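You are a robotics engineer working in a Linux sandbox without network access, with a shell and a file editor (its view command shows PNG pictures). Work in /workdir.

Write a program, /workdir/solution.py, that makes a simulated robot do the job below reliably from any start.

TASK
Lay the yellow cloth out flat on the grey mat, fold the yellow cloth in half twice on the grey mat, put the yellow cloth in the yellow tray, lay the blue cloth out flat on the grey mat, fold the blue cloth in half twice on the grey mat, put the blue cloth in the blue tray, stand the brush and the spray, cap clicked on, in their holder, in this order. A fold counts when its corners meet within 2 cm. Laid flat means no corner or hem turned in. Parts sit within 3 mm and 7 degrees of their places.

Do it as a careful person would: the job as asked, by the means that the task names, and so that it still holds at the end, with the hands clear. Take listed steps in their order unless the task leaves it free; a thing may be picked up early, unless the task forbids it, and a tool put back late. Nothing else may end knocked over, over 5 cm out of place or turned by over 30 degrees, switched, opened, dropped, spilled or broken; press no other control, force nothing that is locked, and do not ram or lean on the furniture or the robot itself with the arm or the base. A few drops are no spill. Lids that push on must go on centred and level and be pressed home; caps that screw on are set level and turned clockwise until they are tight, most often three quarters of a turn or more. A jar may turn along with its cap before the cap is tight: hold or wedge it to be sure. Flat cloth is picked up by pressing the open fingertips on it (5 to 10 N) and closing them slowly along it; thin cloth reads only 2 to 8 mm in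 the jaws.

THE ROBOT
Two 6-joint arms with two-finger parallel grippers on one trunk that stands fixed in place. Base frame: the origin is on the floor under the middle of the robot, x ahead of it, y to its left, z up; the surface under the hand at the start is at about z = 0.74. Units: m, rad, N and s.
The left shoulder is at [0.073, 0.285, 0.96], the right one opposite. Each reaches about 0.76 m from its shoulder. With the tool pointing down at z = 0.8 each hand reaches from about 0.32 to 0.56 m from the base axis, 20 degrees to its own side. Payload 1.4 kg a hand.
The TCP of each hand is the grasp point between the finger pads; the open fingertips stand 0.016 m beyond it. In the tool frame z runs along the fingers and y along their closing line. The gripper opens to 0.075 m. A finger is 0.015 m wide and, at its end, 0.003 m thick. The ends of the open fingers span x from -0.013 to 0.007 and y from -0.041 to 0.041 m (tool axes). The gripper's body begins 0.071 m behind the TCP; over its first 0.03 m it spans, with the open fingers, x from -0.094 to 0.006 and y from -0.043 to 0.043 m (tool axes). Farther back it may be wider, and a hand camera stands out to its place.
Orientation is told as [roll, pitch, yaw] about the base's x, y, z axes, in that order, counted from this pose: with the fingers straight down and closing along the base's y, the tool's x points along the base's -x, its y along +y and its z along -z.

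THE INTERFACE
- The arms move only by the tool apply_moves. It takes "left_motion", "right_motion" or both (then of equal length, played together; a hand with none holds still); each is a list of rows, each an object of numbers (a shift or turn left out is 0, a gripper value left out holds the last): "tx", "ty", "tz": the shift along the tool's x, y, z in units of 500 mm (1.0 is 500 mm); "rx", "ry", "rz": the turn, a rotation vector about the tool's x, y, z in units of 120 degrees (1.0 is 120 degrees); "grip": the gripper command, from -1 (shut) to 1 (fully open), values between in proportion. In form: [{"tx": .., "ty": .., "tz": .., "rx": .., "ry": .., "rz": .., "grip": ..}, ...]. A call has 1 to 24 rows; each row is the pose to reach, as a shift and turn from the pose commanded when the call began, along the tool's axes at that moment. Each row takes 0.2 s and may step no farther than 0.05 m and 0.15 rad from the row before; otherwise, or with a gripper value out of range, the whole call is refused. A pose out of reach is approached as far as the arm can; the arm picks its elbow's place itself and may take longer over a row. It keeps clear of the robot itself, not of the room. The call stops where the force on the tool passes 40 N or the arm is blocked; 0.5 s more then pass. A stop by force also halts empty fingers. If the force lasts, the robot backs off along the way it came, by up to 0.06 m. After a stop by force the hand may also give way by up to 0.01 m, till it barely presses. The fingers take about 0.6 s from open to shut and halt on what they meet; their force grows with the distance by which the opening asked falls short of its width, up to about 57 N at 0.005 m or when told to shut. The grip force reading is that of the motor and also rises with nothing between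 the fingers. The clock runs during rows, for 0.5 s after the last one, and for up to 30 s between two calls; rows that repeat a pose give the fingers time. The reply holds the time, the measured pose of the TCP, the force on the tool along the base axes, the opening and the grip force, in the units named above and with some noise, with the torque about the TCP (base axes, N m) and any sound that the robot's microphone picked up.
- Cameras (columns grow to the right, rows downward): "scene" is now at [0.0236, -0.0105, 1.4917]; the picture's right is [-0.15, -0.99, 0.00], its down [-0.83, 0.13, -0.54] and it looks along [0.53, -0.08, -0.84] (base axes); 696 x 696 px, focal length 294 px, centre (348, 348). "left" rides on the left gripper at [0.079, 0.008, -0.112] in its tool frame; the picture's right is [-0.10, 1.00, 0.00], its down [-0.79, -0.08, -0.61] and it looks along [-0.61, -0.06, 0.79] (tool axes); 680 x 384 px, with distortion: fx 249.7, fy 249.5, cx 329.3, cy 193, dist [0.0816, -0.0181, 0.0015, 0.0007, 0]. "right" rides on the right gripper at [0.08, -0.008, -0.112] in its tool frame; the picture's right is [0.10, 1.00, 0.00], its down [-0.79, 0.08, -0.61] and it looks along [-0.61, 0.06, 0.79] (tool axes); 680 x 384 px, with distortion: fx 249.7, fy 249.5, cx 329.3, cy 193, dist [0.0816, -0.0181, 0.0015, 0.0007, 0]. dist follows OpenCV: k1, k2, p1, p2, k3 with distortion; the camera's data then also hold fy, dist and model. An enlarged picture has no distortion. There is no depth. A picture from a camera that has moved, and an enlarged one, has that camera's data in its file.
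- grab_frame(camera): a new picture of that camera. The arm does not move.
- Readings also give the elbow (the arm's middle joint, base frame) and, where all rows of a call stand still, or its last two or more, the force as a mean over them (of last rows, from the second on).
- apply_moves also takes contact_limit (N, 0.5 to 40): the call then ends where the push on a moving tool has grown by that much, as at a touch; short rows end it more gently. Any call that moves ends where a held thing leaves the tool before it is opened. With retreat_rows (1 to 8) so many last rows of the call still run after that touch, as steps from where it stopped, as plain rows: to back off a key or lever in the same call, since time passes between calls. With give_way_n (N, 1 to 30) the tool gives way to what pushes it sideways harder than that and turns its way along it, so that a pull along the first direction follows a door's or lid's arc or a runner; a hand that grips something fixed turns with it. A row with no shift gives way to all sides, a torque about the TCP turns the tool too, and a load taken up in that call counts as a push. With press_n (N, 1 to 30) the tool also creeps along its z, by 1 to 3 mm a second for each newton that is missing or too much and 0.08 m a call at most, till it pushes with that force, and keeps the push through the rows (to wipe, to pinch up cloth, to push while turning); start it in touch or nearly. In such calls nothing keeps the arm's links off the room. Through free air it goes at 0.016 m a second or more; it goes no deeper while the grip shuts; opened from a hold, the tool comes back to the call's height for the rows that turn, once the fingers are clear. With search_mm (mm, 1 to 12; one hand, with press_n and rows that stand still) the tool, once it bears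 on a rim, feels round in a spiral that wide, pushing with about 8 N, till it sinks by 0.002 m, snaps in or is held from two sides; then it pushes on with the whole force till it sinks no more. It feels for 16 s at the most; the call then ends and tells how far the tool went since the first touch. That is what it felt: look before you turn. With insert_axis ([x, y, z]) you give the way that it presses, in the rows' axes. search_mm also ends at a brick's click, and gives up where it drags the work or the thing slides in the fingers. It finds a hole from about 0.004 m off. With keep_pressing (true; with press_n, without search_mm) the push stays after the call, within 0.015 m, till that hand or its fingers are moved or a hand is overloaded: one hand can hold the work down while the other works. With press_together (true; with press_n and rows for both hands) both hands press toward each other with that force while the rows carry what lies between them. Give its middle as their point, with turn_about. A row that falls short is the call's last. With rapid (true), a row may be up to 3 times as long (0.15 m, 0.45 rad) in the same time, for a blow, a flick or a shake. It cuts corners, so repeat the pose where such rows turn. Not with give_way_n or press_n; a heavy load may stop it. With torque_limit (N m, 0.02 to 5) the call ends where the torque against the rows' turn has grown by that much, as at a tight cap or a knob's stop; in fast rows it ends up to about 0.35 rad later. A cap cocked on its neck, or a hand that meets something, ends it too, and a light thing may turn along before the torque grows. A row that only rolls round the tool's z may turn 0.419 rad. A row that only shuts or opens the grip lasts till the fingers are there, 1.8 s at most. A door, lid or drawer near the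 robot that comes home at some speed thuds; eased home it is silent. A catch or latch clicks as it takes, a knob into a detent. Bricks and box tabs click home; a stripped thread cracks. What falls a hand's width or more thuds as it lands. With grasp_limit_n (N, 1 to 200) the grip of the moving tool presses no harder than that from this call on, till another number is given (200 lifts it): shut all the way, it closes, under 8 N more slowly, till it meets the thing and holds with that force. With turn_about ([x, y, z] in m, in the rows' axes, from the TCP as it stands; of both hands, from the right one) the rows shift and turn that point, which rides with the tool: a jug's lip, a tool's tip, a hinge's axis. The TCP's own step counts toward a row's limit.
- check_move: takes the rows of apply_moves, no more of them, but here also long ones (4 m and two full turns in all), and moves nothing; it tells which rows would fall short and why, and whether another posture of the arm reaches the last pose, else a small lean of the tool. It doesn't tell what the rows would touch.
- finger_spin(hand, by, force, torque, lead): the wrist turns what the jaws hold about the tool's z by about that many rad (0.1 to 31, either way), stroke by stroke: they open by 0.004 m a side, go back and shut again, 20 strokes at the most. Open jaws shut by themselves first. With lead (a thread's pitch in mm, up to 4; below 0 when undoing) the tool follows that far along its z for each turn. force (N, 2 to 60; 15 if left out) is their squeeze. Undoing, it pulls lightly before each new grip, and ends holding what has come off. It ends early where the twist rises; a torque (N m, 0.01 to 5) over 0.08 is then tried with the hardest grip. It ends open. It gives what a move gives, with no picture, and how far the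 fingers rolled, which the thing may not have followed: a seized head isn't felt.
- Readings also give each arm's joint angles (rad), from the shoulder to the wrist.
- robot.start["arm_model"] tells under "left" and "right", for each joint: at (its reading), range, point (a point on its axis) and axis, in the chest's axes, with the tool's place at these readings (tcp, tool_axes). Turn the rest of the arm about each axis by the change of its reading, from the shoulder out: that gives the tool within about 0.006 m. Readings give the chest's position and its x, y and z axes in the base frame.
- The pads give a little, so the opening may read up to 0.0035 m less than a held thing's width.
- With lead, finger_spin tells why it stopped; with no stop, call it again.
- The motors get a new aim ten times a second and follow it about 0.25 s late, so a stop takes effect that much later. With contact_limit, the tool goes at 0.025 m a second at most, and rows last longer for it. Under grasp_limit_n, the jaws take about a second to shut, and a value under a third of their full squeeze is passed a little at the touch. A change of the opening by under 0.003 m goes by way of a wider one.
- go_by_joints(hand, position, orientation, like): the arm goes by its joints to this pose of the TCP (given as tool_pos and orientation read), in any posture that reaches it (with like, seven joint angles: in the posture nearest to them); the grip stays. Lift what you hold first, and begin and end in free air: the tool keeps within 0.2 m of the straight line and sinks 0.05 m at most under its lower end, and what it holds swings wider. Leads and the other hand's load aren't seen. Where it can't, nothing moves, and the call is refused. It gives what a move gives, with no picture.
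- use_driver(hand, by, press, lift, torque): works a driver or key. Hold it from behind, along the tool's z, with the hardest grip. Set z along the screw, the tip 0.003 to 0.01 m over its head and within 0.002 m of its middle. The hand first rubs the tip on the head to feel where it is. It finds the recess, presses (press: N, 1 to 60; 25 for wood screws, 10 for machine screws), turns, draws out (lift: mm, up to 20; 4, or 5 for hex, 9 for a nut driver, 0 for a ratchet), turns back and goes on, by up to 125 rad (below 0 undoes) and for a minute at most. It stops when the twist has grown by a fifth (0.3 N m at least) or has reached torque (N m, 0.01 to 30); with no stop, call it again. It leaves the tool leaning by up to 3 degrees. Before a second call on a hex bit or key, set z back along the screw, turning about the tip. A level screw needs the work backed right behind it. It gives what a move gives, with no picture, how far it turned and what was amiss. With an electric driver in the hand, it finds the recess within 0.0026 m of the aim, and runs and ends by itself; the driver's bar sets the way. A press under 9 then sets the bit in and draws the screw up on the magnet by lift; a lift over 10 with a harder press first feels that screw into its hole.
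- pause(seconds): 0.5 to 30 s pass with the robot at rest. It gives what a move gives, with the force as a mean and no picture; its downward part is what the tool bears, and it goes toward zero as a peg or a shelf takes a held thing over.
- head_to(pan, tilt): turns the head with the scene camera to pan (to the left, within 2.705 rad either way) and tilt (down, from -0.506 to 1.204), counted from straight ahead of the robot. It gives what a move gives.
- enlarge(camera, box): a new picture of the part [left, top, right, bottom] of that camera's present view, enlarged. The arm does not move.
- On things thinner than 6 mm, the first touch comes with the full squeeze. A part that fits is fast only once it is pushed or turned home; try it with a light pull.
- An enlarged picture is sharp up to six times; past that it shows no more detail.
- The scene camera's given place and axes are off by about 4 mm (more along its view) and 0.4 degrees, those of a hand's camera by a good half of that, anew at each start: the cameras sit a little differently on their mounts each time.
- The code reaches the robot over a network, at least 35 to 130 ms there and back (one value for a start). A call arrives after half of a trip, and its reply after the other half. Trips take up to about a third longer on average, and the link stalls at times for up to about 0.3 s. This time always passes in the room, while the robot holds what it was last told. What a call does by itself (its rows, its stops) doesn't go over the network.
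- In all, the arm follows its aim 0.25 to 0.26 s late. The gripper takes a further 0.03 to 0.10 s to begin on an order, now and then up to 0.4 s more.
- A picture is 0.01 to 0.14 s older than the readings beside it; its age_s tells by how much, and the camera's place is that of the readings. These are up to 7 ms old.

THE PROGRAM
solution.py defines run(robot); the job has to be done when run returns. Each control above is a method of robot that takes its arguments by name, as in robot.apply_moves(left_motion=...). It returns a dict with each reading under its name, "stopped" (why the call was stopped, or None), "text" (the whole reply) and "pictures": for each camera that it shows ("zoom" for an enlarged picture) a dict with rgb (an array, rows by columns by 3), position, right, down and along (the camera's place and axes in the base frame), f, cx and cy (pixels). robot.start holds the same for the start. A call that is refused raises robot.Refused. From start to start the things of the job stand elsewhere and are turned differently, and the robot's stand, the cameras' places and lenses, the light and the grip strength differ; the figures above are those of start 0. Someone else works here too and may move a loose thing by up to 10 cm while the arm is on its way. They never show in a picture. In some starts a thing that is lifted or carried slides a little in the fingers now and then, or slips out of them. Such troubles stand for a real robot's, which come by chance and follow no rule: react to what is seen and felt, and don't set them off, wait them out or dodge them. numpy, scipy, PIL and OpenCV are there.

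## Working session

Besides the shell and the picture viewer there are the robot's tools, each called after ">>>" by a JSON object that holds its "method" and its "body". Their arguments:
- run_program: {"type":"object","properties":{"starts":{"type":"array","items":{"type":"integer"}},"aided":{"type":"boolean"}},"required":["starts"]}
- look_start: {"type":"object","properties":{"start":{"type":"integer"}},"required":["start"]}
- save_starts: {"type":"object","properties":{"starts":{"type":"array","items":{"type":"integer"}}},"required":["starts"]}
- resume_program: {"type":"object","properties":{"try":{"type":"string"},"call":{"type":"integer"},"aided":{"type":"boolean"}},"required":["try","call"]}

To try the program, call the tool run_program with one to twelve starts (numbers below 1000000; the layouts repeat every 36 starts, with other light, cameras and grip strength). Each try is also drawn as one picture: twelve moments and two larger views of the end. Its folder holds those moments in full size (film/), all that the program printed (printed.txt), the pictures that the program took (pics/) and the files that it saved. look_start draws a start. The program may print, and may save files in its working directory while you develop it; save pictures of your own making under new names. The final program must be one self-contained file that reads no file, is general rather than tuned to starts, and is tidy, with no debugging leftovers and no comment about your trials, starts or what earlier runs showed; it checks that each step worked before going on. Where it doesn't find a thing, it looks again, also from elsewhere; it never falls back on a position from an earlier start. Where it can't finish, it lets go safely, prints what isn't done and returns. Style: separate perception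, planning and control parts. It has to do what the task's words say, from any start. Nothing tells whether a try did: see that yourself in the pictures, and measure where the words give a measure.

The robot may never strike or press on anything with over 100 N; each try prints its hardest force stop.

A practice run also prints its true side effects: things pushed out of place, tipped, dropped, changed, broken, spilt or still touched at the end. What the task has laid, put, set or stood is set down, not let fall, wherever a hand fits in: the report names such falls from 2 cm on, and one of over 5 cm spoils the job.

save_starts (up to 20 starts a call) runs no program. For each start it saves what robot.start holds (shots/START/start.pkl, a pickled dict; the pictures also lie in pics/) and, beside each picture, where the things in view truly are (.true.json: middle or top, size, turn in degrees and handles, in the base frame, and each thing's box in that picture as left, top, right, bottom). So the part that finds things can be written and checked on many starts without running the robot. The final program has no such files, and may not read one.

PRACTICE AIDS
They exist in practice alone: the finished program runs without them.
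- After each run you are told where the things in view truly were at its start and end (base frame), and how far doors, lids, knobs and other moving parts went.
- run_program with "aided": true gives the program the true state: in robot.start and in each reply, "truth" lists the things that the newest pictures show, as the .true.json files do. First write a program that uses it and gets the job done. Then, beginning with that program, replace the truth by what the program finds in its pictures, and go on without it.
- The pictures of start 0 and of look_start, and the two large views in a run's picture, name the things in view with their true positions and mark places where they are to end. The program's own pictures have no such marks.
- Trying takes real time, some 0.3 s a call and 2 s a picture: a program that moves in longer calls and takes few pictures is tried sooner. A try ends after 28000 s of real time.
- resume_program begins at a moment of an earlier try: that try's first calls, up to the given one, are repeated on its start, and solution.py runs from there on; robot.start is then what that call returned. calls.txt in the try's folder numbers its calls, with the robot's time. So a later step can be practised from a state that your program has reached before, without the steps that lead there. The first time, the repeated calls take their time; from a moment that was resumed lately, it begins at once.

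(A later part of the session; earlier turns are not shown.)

View /tmp/m.png

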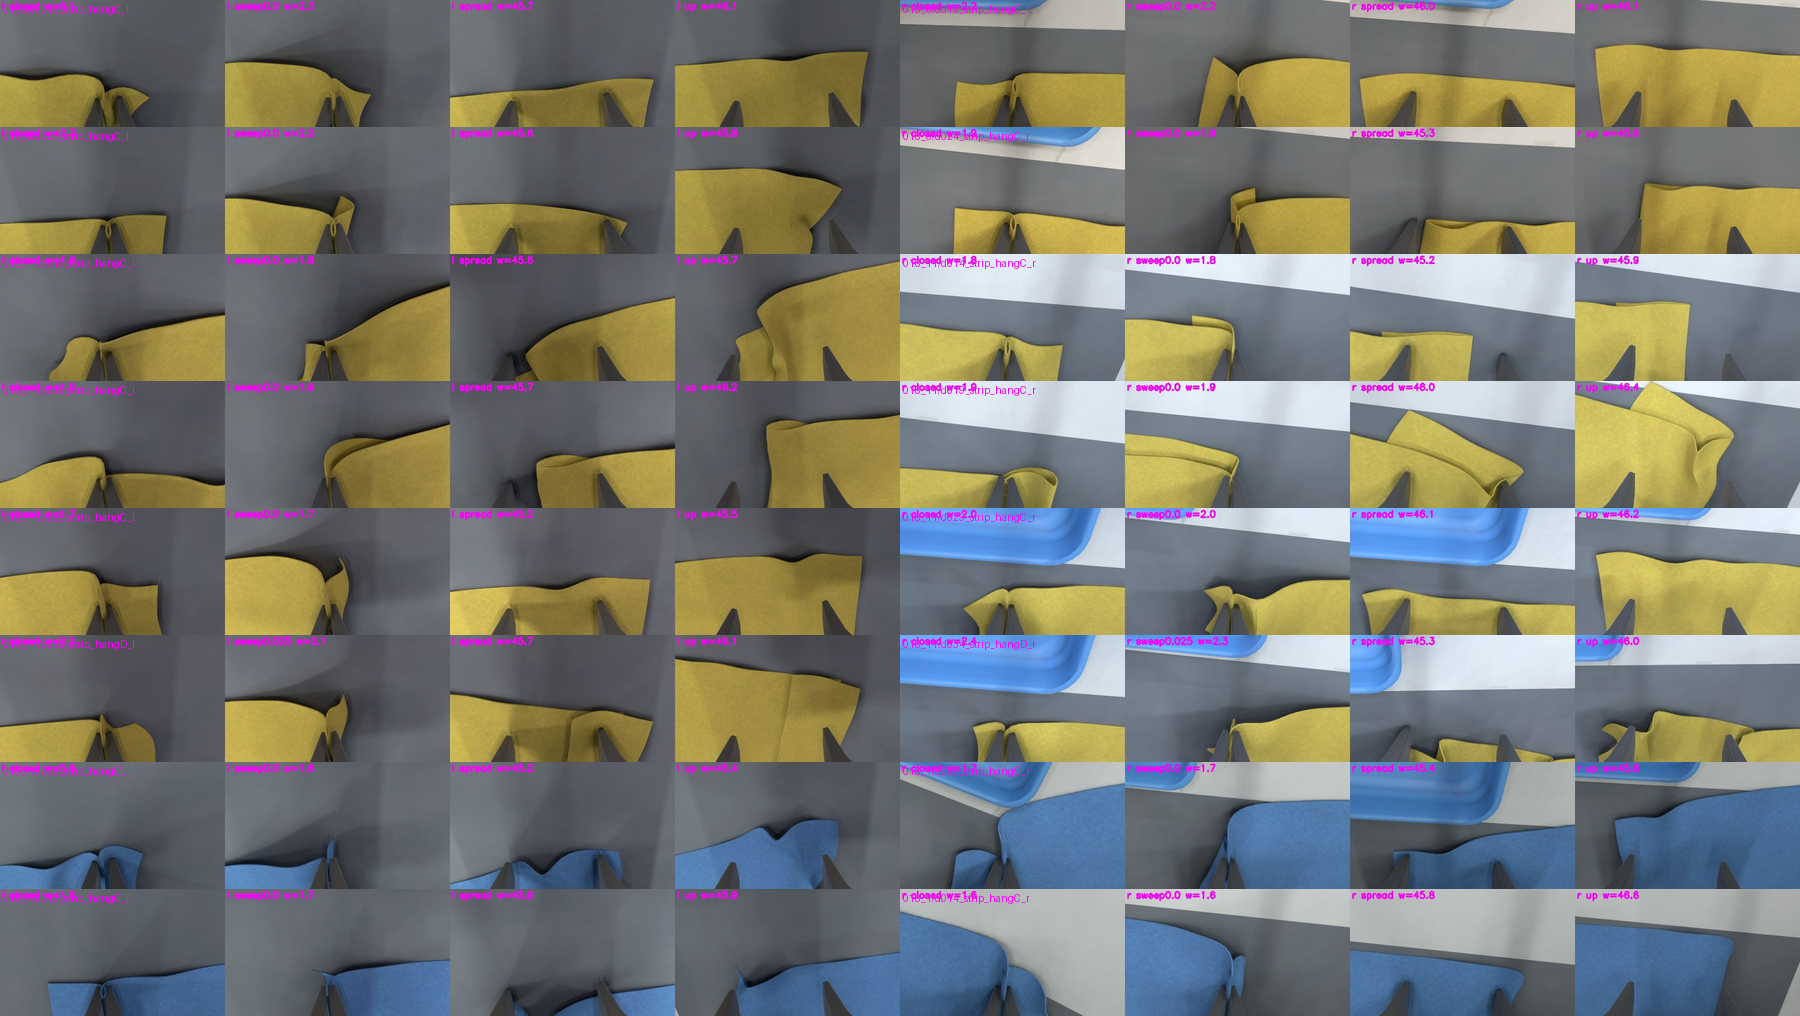

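```bash
cd /workdir; wc -l src/*.py dev/xlib.py; cat src/00_head.py src/10_geometry.py
```

```text
   24 src/00_head.py
  252 src/10_geometry.py
  167 src/20_calib.py
  208 src/30_cloth.py
  183 src/40_plan.py
  143 src/45_clothplan.py
  180 src/50_control.py
   48 src/60_setup.py
   83 dev/xlib.py
 1288 total
"""Fold two cloths into their trays, then stand the brush and the capped spray in their holder.

Parts: geometry and models, perception, planning, control, and the job itself.
Lengths are in metres, in a frame in which the mat lies level at TABLE.
"""
import itertools
from dataclasses import dataclass

import cv2
import numpy as np
from scipy import ndimage
from scipy.optimize import least_squares
from scipy.spatial.transform import Rotation

HANDS = ("left", "right")
SIDE = {"left": 1.0, "right": -1.0}
TABLE = 0.74
MAT_HALF = 0.17
UP = np.array([0.0, 0.0, 1.0])


class Failed(Exception):
    """A step did not work and has no further remedy."""


# ----------------------------------------------------------------------------
# Geometry and models
# ----------------------------------------------------------------------------

POINTING_DOWN = np.diag([-1.0, 1.0, -1.0])
TIP = np.array([0.0, 0.0, 0.016])
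FULL_OPENING = 0.075


def mirrored_balls(*rows):
    """Rows of balls (x, y, z, radius in the tool's axes) from a first to a last, on both sides of the hand."""
    return np.vstack([np.linspace(*row) * [1, side, 1, 1] for side in (-1, 1) for row in rows])


FINGER_BALLS = mirrored_balls(([0.0, 0.004, 0.01, 0.006], [-0.025, 0.012, -0.06, 0.021], 5))
HAND_BALLS = mirrored_balls(
    ([-0.092, 0.051, -0.088, 0.012], [0.006, 0.071, -0.088, 0.012], 5),  # body
    ([-0.092, 0.017, -0.088, 0.012], [0.006, 0.024, -0.088, 0.012], 3),
    ([0.079, 0.004, -0.112, 0.018], [0.0, 0.0, -0.15, 0.011], 4),  # camera
    ([-0.044, 0.0, -0.12, 0.035], [-0.044, 0.0, -0.145, 0.04], 2))  # barrel


def rot(vector):
    return cv2.Rodrigues(np.asarray(vector, float))[0]


def rot_vector(matrix):
    return Rotation.from_matrix(matrix).as_rotvec()


def unit(vector):
    vector = np.asarray(vector, float)
    return vector / max(np.linalg.norm(vector), 1e-12)


def norm(vector):
    return float(np.linalg.norm(vector))


def heading(vector):
    return float(np.arctan2(vector[1], vector[0]))


def along(angle):
    return np.array([np.cos(angle), np.sin(angle)])


def left_of(vector):
    return np.array([-vector[1], vector[0]])


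def wrap(angle, period=2 * np.pi):
    return (angle + period / 2) % period - period / 2


def turned(vector, angle):
    return np.asarray(vector, float) @ rot([0, 0, angle])[:2, :2].T


def at(xy, height=0.0):
    """The point that lies so high above the table."""
    return np.array([xy[0], xy[1], TABLE + height])


def tool_axes(yaw, lean=0.0):
    """Fingers down, leaning forward along yaw, with a level closing line."""
    return rot([0, 0, yaw]) @ rot([0, -lean, 0]) @ POINTING_DOWN


@dataclass
class Pose:
    p: np.ndarray
    R: np.ndarray

    def moved(self, shift):
        return Pose(self.p + shift, self.R)

    def led(self, lead):
        """This pose shifted and turned by a lead that is given in the base's axes."""
        return Pose(self.p + lead.p, lead.R @ self.R)

    def towards(self, other, share):
        turn = rot_vector(self.R.T @ other.R)
        return Pose(self.p + share * (other.p - self.p), self.R @ rot(share * turn))

    @property
    def tip(self):
        return self.p + self.R @ TIP


def tip_pose(point, axes):
    """The tool pose that has the fingertips at this point."""
    return Pose(np.asarray(point, float) - axes @ TIP, axes)


class Arm:
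    """Kinematics of one arm, and the errors between its readings and its true pose."""

    UPPER, FORE, DROP = 0.264, np.array([0.245, 0.0, 0.06]), 0.074
    WRIST_TO_TCP = np.array([0.044, 0.0, 0.1664])
    LOW = np.array([-2.583, -1.535, 0.66, -1.535, 0.035, -2.059])
    HIGH = np.array([3.019, 2.059, 2.95, 1.535, 3.106, 2.059])

    STIFFNESS = np.array([70.0, 70.0, 70.0, 14.0, 12.0, 10.0])

    def __init__(self, hand):
        self.side = SIDE[hand]
        self.base = np.array([0.06, 0.3 * self.side, 0.96])
        self.errors = np.zeros(18)  # joints, base turn, base shift, camera turn, camera shift

    def chain(self, q):
        """Tool pose and the joints' places for these joint angles."""
        R = rot([0, 0, -self.side * q[0]])
        shoulder = self.base + R @ [0.02, 0, 0]
        R = R @ rot([0, q[1], 0])
        elbow = shoulder + R @ [0, 0, self.UPPER]
        R = R @ rot([0, q[2] - np.pi / 2, 0])
        forearm_end = elbow + R @ self.FORE
        R = R @ rot([0, q[3] - np.pi / 2, 0])
        wrist = forearm_end + R @ [0, 0, -self.DROP]
        R = R @ rot([self.side * (q[4] - np.pi / 2), 0, 0]) @ rot([0, 0, self.side * q[5]]) @ POINTING_DOWN
        return Pose(wrist + R @ self.WRIST_TO_TCP, R), np.array([shoulder, elbow, forearm_end, wrist])

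    def joints(self, pose):
        """Joint angles for a pose; the arm is stretched out toward one beyond its length."""
        wrist = pose.p - pose.R @ self.WRIST_TO_TCP - self.base
        azimuth = heading(wrist)
        M = rot([0, 0, -azimuth]) @ pose.R @ POINTING_DOWN
        pitch, sway, roll = np.arctan2(M[0, 2], M[2, 2]), -np.arcsin(M[1, 2]), np.arctan2(M[1, 0], M[1, 1])
        r = norm(wrist[:2]) - 0.02 + self.DROP * np.sin(pitch)
        z = wrist[2] + self.DROP * np.cos(pitch)
        upper, fore, span = self.UPPER, norm(self.FORE), np.hypot(r, z)
        span = float(np.clip(span, upper - fore + 1e-6, upper + fore - 1e-6))
        q2 = np.pi / 2 - np.arctan2(z, r) - np.arccos((upper ** 2 + span ** 2 - fore ** 2) / (2 * upper * span))
        q3 = np.arccos((span ** 2 - upper ** 2 - fore ** 2) / (2 * upper * fore)) + np.arctan2(self.FORE[2], self.FORE[0])
        return np.array([-self.side * azimuth, q2, q3, pitch - q2 - q3 + np.pi,
                         np.pi / 2 + self.side * sway, self.side * roll])

    def margin(self, pose):
        """How far (rad) the nearest joint is from its end; negative out of reach."""
        q = self.joints(pose) - self.errors[:6]
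        return float(min((q - self.LOW).min(), (self.HIGH - q).min()))

    def _offset(self, pose, change):
        """The pose that the arm takes when its joints turn on by so much."""
        q = self.joints(pose)
        turned = self.chain(q + change)[0]
        return Pose(pose.p + turned.p - self.chain(q)[0].p, turned.R)

    def give(self, pose, force):
        """How far the command must lead the tool for the soft joints to push with this force."""
        q = self.joints(pose)
        here = self.chain(q)[0]
        levers = np.array([self.chain(q + step)[0].p - here.p for step in 1e-5 * np.eye(6)]) / 1e-5
        ahead = self.chain(q + levers @ force / self.STIFFNESS)[0]
        return Pose(ahead.p - here.p, ahead.R @ here.R.T)

    def balls(self, pose, opening=0.04):
        """Middles and radii of balls that stand for the fingers, the hand and the forearm."""
        _, elbow, forearm_end, wrist = self.chain(self.joints(pose))[1]
        arm = [[*wrist, 0.05], [*(wrist + forearm_end) / 2, 0.063], [*forearm_end, 0.062],
               *([*(forearm_end + share * (elbow - forearm_end)), 0.045] for share in (0.2, 0.4, 0.6, 0.8, 1.0))]
        hand = np.vstack([FINGER_BALLS + np.sign(FINGER_BALLS) * [0, opening / 2, 0, 0], HAND_BALLS])
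        return np.vstack([np.c_[pose.p + hand[:, :3] @ pose.R.T, hand[:, 3]], arm])

    def true_pose(self, reading, errors=None):
        errors = self.errors if errors is None else errors
        pose = self._offset(reading, errors[:6])
        turn = rot(errors[6:9])
        return Pose(self.base + errors[9:12] + turn @ (pose.p - self.base), turn @ pose.R)

    def reading_for(self, pose):
        """The reading at which the tool truly has this pose."""
        turn = rot(self.errors[6:9]).T
        pose = Pose(self.base + turn @ (pose.p - self.base - self.errors[9:12]), turn @ pose.R)
        return self._offset(pose, -self.errors[:6])

    def true_camera(self, reading, camera, errors=None):
        """The hand camera's true pose, from the tool's reading and the camera's told pose."""
        errors = self.errors if errors is None else errors
        tool = self.true_pose(reading, errors)
        place = reading.R.T @ (camera.p - reading.p) + errors[15:18]
        return Pose(tool.p + tool.R @ place, tool.R @ rot(errors[12:15]) @ reading.R.T @ camera.R)


def clearance(balls, others):
    return float((np.linalg.norm(balls[:, None, :3] - others[:, :3], axis=-1) - balls[:, 3:] - others[:, 3]).min())


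class View:
    """A picture with its camera."""

    def __init__(self, picture):
        self.rgb = np.asarray(picture["rgb"])
        self.told = Pose(np.array(picture["position"], float),
                         Rotation.from_matrix(np.stack([picture[k] for k in ("right", "down", "along")], 1)).as_matrix())
        self.pose = self.told
        self.focal = np.array([picture["f"], picture.get("fy", picture["f"])], float)
        self.centre = np.array([picture["cx"], picture["cy"]], float)
        self.dist = np.array(picture.get("dist", np.zeros(5)), float)

    def project(self, points, pose=None):
        pose = pose or self.pose
        local = (np.asarray(points, float) - pose.p) @ pose.R
        depth = np.maximum(local[..., 2], 1e-3)
        x, y = local[..., 0] / depth, local[..., 1] / depth
        if self.dist.any():
            k1, k2, p1, p2 = self.dist[:4]
            r2 = np.minimum(x * x + y * y, 3.0)
            gain = 1 + k1 * r2 + k2 * r2 * r2
            x, y = (x * gain + 2 * p1 * x * y + p2 * (r2 + 2 * x * x),
                    y * gain + 2 * p2 * x * y + p1 * (r2 + 2 * y * y))
        return np.stack([x, y], -1) * self.focal + self.centre

    def rays(self, pixels):
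        flat = (np.asarray(pixels, float).reshape(-1, 1, 2) - self.centre) / self.focal
        flat = cv2.undistortPoints(flat, np.eye(3), self.dist).reshape(-1, 2)
        return (np.c_[flat, np.ones(len(flat))] @ self.pose.R.T).reshape(np.shape(pixels)[:-1] + (3,))

    def on_level(self, pixels, height=0.0):
        """Where these pixels' rays meet the level so high above the table."""
        rays = self.rays(pixels)
        return self.pose.p + rays * ((TABLE + height - self.pose.p[2]) / rays[..., 2:])

    def sample(self, image, points):
        pixels = self.project(points).astype(np.float32)
        return cv2.remap(image, pixels[..., 0], pixels[..., 1], cv2.INTER_LINEAR)


class Grid:
    """A raster over the table, seen from above with the far side at the top."""

    def __init__(self, middle, half, step):
        self.step = step
        self.shape = tuple(int(round(2 * h / step)) + 1 for h in np.broadcast_to(half, 2))
        self.origin = np.asarray(middle, float)[:2] + (np.array(self.shape) - 1) / 2 * step

    def place(self, pixels):
        return self.origin - np.asarray(pixels, float)[..., ::-1] * self.step

    def pixel(self, places):
        return ((self.origin - np.asarray(places, float)[..., :2]) / self.step)[..., ::-1]

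    def points(self, height=0.0):
        rows, columns = np.indices(self.shape)
        return np.dstack([self.place(np.dstack([columns, rows])), np.full(self.shape, TABLE + height)])

    def look_up(self, image, places):
        pixels = self.pixel(places)
        return ndimage.map_coordinates(image.astype(np.float32), [pixels[..., 1], pixels[..., 0]], order=1)
```

```bash
cd /workdir; cat src/20_calib.py src/30_cloth.py
```

```text
# ----------------------------------------------------------------------------
# Perception: the mat, and the cameras' and arms' errors measured against it
# ----------------------------------------------------------------------------

SQUARE = np.array([[-1.0, -1.0], [1.0, -1.0], [1.0, 1.0], [-1.0, 1.0]])


@dataclass
class Square:
    """The mat or a tray."""
    middle: np.ndarray
    yaw: float

    def place(self, offsets):
        return self.middle + turned(offsets, self.yaw)

    def offset(self, places):
        return turned(np.asarray(places, float) - self.middle, -self.yaw)

    def outline(self, count=60):
        """Points along the four edges, and their outward normals."""
        corners = self.place(SQUARE * MAT_HALF)
        points, normals = [], []
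        for a, b in zip(corners, np.roll(corners, -1, 0)):
            points += [at(a + share * (b - a)) for share in np.linspace(0.02, 0.98, count)]
            normals += [np.r_[-left_of(unit(b - a)), 0.0]] * count
        return np.array(points), np.array(normals)


def brightness(rgb):
    return rgb.astype(np.float32).mean(-1)


def saturation(rgb):
    high = rgb.max(-1).astype(np.float32)
    return (high - rgb.min(-1)) / (high + 1)


def find_mat(view):
    """The grey square within a bright rim of table, or None."""
    grid = Grid([0.5, 0.0], [0.45, 0.6], 0.004)
    top = view.sample(view.rgb, grid.points())
    light, plain = np.log(brightness(top) + 5), (saturation(top) < 0.33).astype(np.float32)
    size = int(round(2 * MAT_HALF / grid.step))

    def mean(image, width):
        return ndimage.uniform_filter(image, width, mode="nearest")

    inside = mean(light, size - 3)
    rim = (mean(light, size + 9) * (size + 9) ** 2 - mean(light, size + 1) * (size + 1) ** 2) / (16 * size + 80)
    spread = np.sqrt(np.maximum(mean(light ** 2, size - 3) - inside ** 2, 0))
    score = (rim - inside - spread) * mean(plain, size - 3)
    row, column = np.unravel_index(score.argmax(), score.shape)
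    return Square(grid.place([column, row]), 0.0) if score.max() > 0.15 else None


def match_mat_edges(view, pose, points, normals, radius, hidden):
    """For each outline point, the nearest step from grey mat to bright table."""
    pixels = view.project(points, pose)
    tangent = view.project(points + 0.002 * np.cross(normals, UP), pose) - pixels
    across = tangent[:, ::-1] * [1, -1] / (np.linalg.norm(tangent, axis=1, keepdims=True) + 1e-9)
    across *= np.sign(((view.project(points + 0.002 * normals, pose) - pixels) * across).sum(1))[:, None]
    steps = np.arange(-radius - 3, radius + 3.1, 0.5)
    line = np.moveaxis(pixels[:, None] + steps[None, :, None] * across[:, None], -1, 0)[::-1]
    light = ndimage.map_coordinates(brightness(view.rgb), line, order=1, cval=np.nan)
    tint = ndimage.map_coordinates(np.maximum(saturation(view.rgb), hidden), line, order=1, cval=1.0)
    contrast = np.nan_to_num((light[:, 10:] - light[:, :-10]) / (light[:, 10:] + light[:, :-10] + 1))
    fitting = (contrast > 0.15) & (tint[:, 10:] < 0.3) & (tint[:, :-10] < 0.35) & (light[:, :-10] > 30)
    slope = np.nan_to_num(light[:, 6:-4] - light[:, 4:-6]) * fitting
    peak = slope.max(1, keepdims=True)
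    near = abs(np.arange(slope.shape[1]) - slope.argmax(1)[:, None]) < 5
    weight = np.clip(slope - 0.3 * peak, 0, None) * near + 1e-12
    shift = (weight * steps[5:-5]).sum(1) / weight.sum(1)
    found = (peak[:, 0] > 6) & ((points - pose.p) @ pose.R[:, 2] > 0.05)
    return points[found], (pixels + shift[:, None] * across)[found], across[found]


def fit_camera_to_mat(view, mat, radii, hidden=0.0):
    """The camera's pose by the mat's edges and how sure it is (information matrix), or None."""
    outline = mat.outline()
    change = np.zeros(6)

    def pose(x):
        return Pose(view.pose.p + x[3:], rot(x[:3]) @ view.pose.R)

    for radius in radii:
        points, pixels, across = match_mat_edges(view, pose(change), *outline, radius, hidden)
        if len(points) < 60:
            return None

        def residuals(x):
            gaps = ((view.project(points, pose(x)) - pixels) * across).sum(1)
            return np.r_[gaps, x[:3] / 0.12, x[3:] / 0.03]

        fit = least_squares(residuals, change, loss="soft_l1" if radius > 10 else "cauchy",
                            f_scale=max(0.5, radius / 10))
        change = fit.x
    if (abs(fit.fun[:-6]) < 0.6).sum() < max(60, 0.7 * len(points)):
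        return None
    return pose(change), fit.jac.T @ fit.jac / 0.3 ** 2


def gripper_shadow(view):
    """Where the open gripper stands in its own camera's picture."""
    hull = np.array([[262, 155], [278, 155], [282, 270], [388, 270], [388, 145], [412, 145], [565, 280],
                     [565, 384], [115, 384], [115, 280]])
    return cv2.fillPoly(np.zeros(view.rgb.shape[:2], np.float32), [hull], 1.0)


@dataclass
class Sighting:
    """One picture of the mat from a hand: what was read and what was measured."""
    reading: Pose
    told: Pose
    seen: Pose
    information: np.ndarray


def fingertip_pixels(view):
    """The ends of the two dark fingers in an enlarged picture of them against the wall, or None."""
    light = cv2.GaussianBlur(brightness(view.rgb), (0, 0), 0.8)
    labels, _ = ndimage.label(light < 0.45 * (np.median(light[:60]) + np.percentile(light, 8)))
    tips = []
    for bottom in np.array_split(labels[-1], 2):
        if not bottom.any():
            return None
        rows, columns = np.nonzero(labels == np.bincount(bottom[bottom > 0]).argmax())
        end = rows < rows.min() + 8
        tips.append([columns[end].mean(), rows[end].mean()])
    return np.array(tips)


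def fingertip_gaps(view, reading, width):
    """A function of the arm's errors: how far the fingertips are seen from where they are, or None."""
    pixels = fingertip_pixels(view)
    if pixels is None:
        return None
    rays = view.rays(pixels) @ view.pose.R @ view.told.R.T @ reading.R
    place = reading.R.T @ (view.told.p - reading.p)
    known = np.array([[0.0047, side * (width / 2 + 0.002)] for side in (-1, 1)])

    def gaps(errors):
        origin, true_rays = place + errors[15:18], rays @ rot(errors[12:15]).T
        seen = origin + true_rays * (TIP[2] - origin[2]) / true_rays[:, 2:]
        return (seen[:, :2] - known).ravel() / 0.0003

    return gaps if abs(gaps(np.zeros(18))).max() < 40 else None


def fit_arm_errors(arm, sightings, fingertips=None):
    """The arm's errors that best explain the sightings, and the fingertips' places in a picture."""
    prior = np.repeat([0.03, 0.012, 0.01, 0.004, 0.0025], [6, 3, 3, 3, 3])
    play = np.diag(np.repeat([0.002, 0.0006], 3) ** 2)
    weights = [np.linalg.cholesky(np.linalg.inv(np.linalg.inv(s.information) + play)).T for s in sightings]

    def residuals(errors):
        gaps = [errors / prior]
        for sighting, weight in zip(sightings, weights):
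            camera = arm.true_camera(sighting.reading, sighting.told, errors)
            gaps.append(weight @ np.r_[rot_vector(sighting.seen.R @ camera.R.T), sighting.seen.p - camera.p])
        if fingertips:
            gaps.append(fingertips(errors))
        return np.concatenate(gaps)

    return least_squares(residuals, arm.errors, x_scale=prior, loss="soft_l1", f_scale=2.0).x

# ----------------------------------------------------------------------------
# Perception: trays and cloths
# ----------------------------------------------------------------------------

COLOURS = {"yellow": (24, 122), "blue": (106, 95), "red": (0, 120), "teal": (84, 85)}  # hue, least saturation
TRAY_HALF, TRAY_RIM, TRAY_FLOOR = 0.088, 0.02, 0.004
CLOTH_HEIGHT = 0.002


def colour_mask(view, colour):
    hue, least = COLOURS[colour]
    hsv = cv2.cvtColor(cv2.GaussianBlur(view.rgb, (0, 0), 0.7), cv2.COLOR_RGB2HSV).astype(np.float32)
    return ((abs(wrap(hsv[..., 0] - hue, 180)) < 11) & (hsv[..., 1] > least) & (hsv[..., 2] > 25)).astype(np.uint8)


def hull_mask(view, points):
    hull = cv2.convexHull(np.round(view.project(points) * 8).astype(np.int32))
    return cv2.fillConvexPoly(np.zeros(view.rgb.shape[:2], np.uint8), hull, 1, shift=3)


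def tray_box(tray, margin=0.0):
    return [at(place, height) for place in tray.place(SQUARE * (TRAY_HALF + margin)) for height in (0.0, TRAY_RIM)]


def find_tray(view, colour):
    """The square of this colour that has a tray's size, or None."""
    mask = colour_mask(view, colour).astype(np.float32)
    grid = Grid(view.on_level(np.array(mask.shape[::-1]) / 2), 0.45, 0.003)
    top = view.sample(mask, grid.points(TRAY_RIM / 2))
    size, best = int(2 * TRAY_HALF / grid.step), (0.0, None)
    for yaw in np.radians(np.arange(-45, 45, 5)):
        turn = cv2.getRotationMatrix2D(tuple((np.array(top.shape) - 1) / 2), -np.degrees(yaw), 1.0)
        upright = cv2.warpAffine(top, turn, top.shape)
        inside, near, far = (cv2.blur(upright, (n, n)) * n * n for n in (size - 2, size + 4, size + 10))
        score = 3 * inside / (size - 2) ** 2 - 2 - (far - near) / (12 * size + 84)
        row, column = np.unravel_index(score.argmax(), score.shape)
        pixel = cv2.invertAffineTransform(turn) @ [column, row, 1]
        best = max(best, (score.max(), Square(grid.place(pixel), yaw)), key=lambda pair: pair[0])
    return refine_tray(view, mask, best[1]) if best[0] > 0.35 else None


def refine_tray(view, mask, tray):
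    """Fit the tray's silhouette to the mask's border."""
    inner = cv2.distanceTransform(mask.astype(np.uint8), cv2.DIST_L2, 5)
    distance = cv2.distanceTransform(1 - mask.astype(np.uint8), cv2.DIST_L2, 5) - inner
    shares = np.linspace(0.12, 0.88, 15)[:, None]

    def gaps(x):
        square, points = Square(x[:2], x[2]), []
        corners = square.place(SQUARE * TRAY_HALF)
        for a, b in zip(corners, np.roll(corners, -1, 0)):
            faces_camera = left_of(b - a) @ (view.pose.p[:2] - a) < 0
            points += [at(place, 0.002 if faces_camera else TRAY_RIM) for place in a + shares * (b - a)]
        return ndimage.map_coordinates(distance, view.project(points).T[::-1], order=1, mode="nearest")

    x = least_squares(gaps, [*tray.middle, tray.yaw], loss="cauchy", f_scale=2.0, x_scale=[0.01, 0.01, 0.1],
                      diff_step=None).x
    return Square(x[:2], x[2])


def resampled(loop, step=0.001):
    closed = np.vstack([loop, loop[:1]])
    length = np.r_[0, np.cumsum(np.linalg.norm(np.diff(closed, axis=0), axis=1))]
    marks = np.arange(0, length[-1], step)
    return np.stack([np.interp(marks, length, closed[:, k]) for k in (0, 1)], 1)


def signed_area(loop):
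    return 0.5 * float(np.sum(loop[:, 0] * np.roll(loop[:, 1], -1) - loop[:, 1] * np.roll(loop[:, 0], -1)))


@dataclass
class Corner:
    """A sharp turn of a cloth's outline, which runs counterclockwise."""
    place: np.ndarray
    index: int
    edges: np.ndarray  # directions of the outline's two arms: the one before, the one after
    lengths: np.ndarray  # how far they run straight
    angle: float
    quality: float  # near 1 for a flat, single, right-angled corner

    @property
    def inward(self):
        return unit(self.edges.sum(0))


class Cloth:
    """A cloth as one picture shows it, laid onto the table's plane."""

    def __init__(self, view, mask, hidden, height):
        self.view, self.mask, self.height = view, mask, height
        contour = max(cv2.findContours(mask, cv2.RETR_EXTERNAL, cv2.CHAIN_APPROX_NONE)[0], key=len)[:, 0]
        contour = ndimage.gaussian_filter1d(contour.astype(float), 1.0, axis=0, mode="wrap")
        outline = resampled(view.on_level(contour, height)[:, :2])
        self.outline = outline if signed_area(outline) > 0 else outline[::-1]
        self.area = signed_area(self.outline)
        self.grid = Grid((outline.min(0) + outline.max(0)) / 2, np.ptp(outline, axis=0) / 2 + 0.02, 0.001)
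        self.filled = cv2.fillPoly(np.zeros(self.grid.shape, np.uint8),
                                   [np.round(self.grid.pixel(outline)).astype(np.int32)], 1)
        self.depth = cv2.distanceTransform(self.filled, cv2.DIST_L2, 5) * self.grid.step
        self.middle = self.grid.place(np.argwhere(self.filled).mean(0)[::-1])
        self.top = view.sample(view.rgb, self.grid.points(height))
        self.creases = self._creases()
        pixels = np.round(view.project([at(place, height) for place in self.outline])).astype(int)
        pixels = np.clip(pixels, 0, np.array(mask.shape[::-1]) - 1)
        self.cut = cv2.dilate(hidden, np.ones((9, 9), np.uint8))[pixels[:, 1], pixels[:, 0]] > 0
        self.corners = self._corners()

    def _creases(self):
        """The steepness of the shading within the outline, in shares of the brightness per millimetre."""
        inside = (self.depth > 0.0025).astype(np.float32)
        light = np.log(self.top.max(-1).astype(np.float32) + 5)
        smooth = cv2.GaussianBlur(light * inside, (0, 0), 1.5) / (cv2.GaussianBlur(inside, (0, 0), 1.5) + 1e-6)
        return np.hypot(*np.gradient(smooth)) * inside

    def stretch(self, index, first, last):
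        return self.outline[np.arange(index + first, index + last, np.sign(last - first)) % len(self.outline)]

    def _angles(self, span):
        before, after = (np.roll(self.outline, k, 0) - self.outline for k in (span, -span))
        return (np.arctan2(*before.T[::-1]) - np.arctan2(*after.T[::-1])) % (2 * np.pi)

    def _straight(self, index, way):
        """How far the outline runs from this point without leaving its chord."""
        arm = self.stretch(index, 2 * way, min(400, len(self.outline) // 2) * way)
        for count in range(10, len(arm), 3):
            if abs((arm[:count] - arm[0]) @ left_of(unit(arm[count] - arm[0]))).max() > 0.0015 + 1.5e-5 * count:
                return norm(arm[count - 3] - self.outline[index])
        return norm(arm[-1] - self.outline[index])

    def _corners(self):
        sharp, wide = self._angles(9), self._angles(30)
        turn = sharp + self._angles(18)
        peaks = (turn == ndimage.minimum_filter1d(turn, 21, mode="wrap")) & (sharp < 2.5)
        corners = []
        for index in np.nonzero(peaks & ~ndimage.maximum_filter1d(self.cut, 21, mode="wrap"))[0]:
            arms = [self.stretch(index, 3 * way, 22 * way) for way in (-1, 1)]
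            edges = np.array([unit(arm[-7:].mean(0) - arm[:7].mean(0)) for arm in arms])
            angle = (heading(edges[0]) - heading(edges[1])) % (2 * np.pi)
            place = self.outline[index]
            if 0.5 < angle < 2.4:
                normals = np.array([left_of(edge) for edge in edges])
                meeting = np.linalg.solve(normals, [n @ arm.mean(0) for n, arm in zip(normals, arms)])
                place = meeting if norm(meeting - place) < 0.005 else place
            shape = np.array([(sharp[index] - 1.68) / 0.3, (angle - np.pi / 2) / 0.25, (wide[index] - np.pi / 2) / 0.35])
            near = (np.linalg.norm(self.grid.points()[..., :2] - place, axis=-1) < 0.04) & (self.depth > 0.003)
            creased = np.percentile(self.creases[near], 92) if near.any() else 1.0
            quality = np.exp(-shape @ shape / 4) / (1 + (creased / 0.03) ** 2)
            lengths = np.array([self._straight(index, way) for way in (-1, 1)])
            corners.append(Corner(place, int(index), edges, lengths, angle, float(quality)))
        return corners


class Quad:
    """Four straight hems fitted to a cloth's outline, counterclockwise."""

    def __init__(self, cloth):
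        outline = cloth.outline
        corners = cv2.boxPoints(cv2.minAreaRect(outline.astype(np.float32))).astype(float)
        corners = corners if signed_area(corners) > 0 else corners[::-1]
        for _ in range(3):
            shares, insets = self._measure(corners, outline)
            lines = []
            for k, start in enumerate(corners):
                mine = (abs(insets).argmin(0) == k) & (abs(shares[k] - 0.5) < 0.4)
                points = outline[mine] if mine.sum() > 10 else np.array([start, corners[(k + 1) % 4]])
                line = cv2.fitLine((1000 * points).astype(np.float32), cv2.DIST_HUBER, 0, 0.01, 0.01).ravel()
                lines.append([*left_of(line[:2]), left_of(line[:2]) @ line[2:] / 1000])
            pairs = np.stack([np.roll(lines, 1, 0), lines], 1)
            if abs(np.linalg.det(pairs[..., :2])).min() < 0.5:
                break
            corners = np.linalg.solve(pairs[..., :2], pairs[..., 2:])[..., 0]
        shares, insets = self._measure(corners, outline)
        self.corners, self.middle = corners, corners.mean(0)
        self.lengths = np.linalg.norm(np.roll(corners, -1, 0) - corners, axis=1)
        self.midpoints = (np.roll(corners, -1, 0) + corners) / 2
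        self.corner_gaps = np.maximum(np.linalg.norm(outline[:, None] - corners, axis=-1).min(0), 0.0)
        self.hem_gaps = np.array([np.max(abs(insets[k]), initial=0.0,
                                         where=(abs(insets).argmin(0) == k) & (abs(shares[k] - 0.5) < 0.4))
                                  for k in range(4)])

    @staticmethod
    def _measure(corners, points):
        """For each hem and point: how far along the hem it lies, as a share, and how far inside."""
        hems = np.roll(corners, -1, 0) - corners
        offsets = points - corners[:, None]
        lengths = np.linalg.norm(hems, axis=1, keepdims=True) + 1e-9
        return ((offsets * hems[:, None]).sum(-1) / lengths ** 2,
                (offsets * (hems[:, ::-1] * [-1, 1])[:, None]).sum(-1) / lengths)

    def inward(self, k):
        return unit(unit(self.corners[k - 1] - self.corners[k]) + unit(self.corners[(k + 1) % 4] - self.corners[k]))


def find_cloth(view, colour, tray=None, hidden=None, height=CLOTH_HEIGHT):
    """The largest patch of this colour outside its tray, or None."""
    hidden = np.zeros(view.rgb.shape[:2], np.uint8) if hidden is None else hidden.astype(np.uint8)
    hidden[[0, -1]] = hidden[:, [0, -1]] = 1
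    if tray is not None:
        hidden |= hull_mask(view, tray_box(tray, 0.004))
    mask = cv2.morphologyEx(colour_mask(view, colour) & (1 - hidden), cv2.MORPH_OPEN, np.ones((2, 2), np.uint8))
    mask = np.maximum(mask, np.roll(mask, -1, (0, 1))) & colour_mask(view, colour) & (1 - hidden)
    count, labels, stats, _ = cv2.connectedComponentsWithStats(mask)
    if count < 2 or stats[1:, cv2.CC_STAT_AREA].max() < 600:
        return None
    return Cloth(view, (labels == 1 + stats[1:, cv2.CC_STAT_AREA].argmax()).astype(np.uint8), hidden, height)
```

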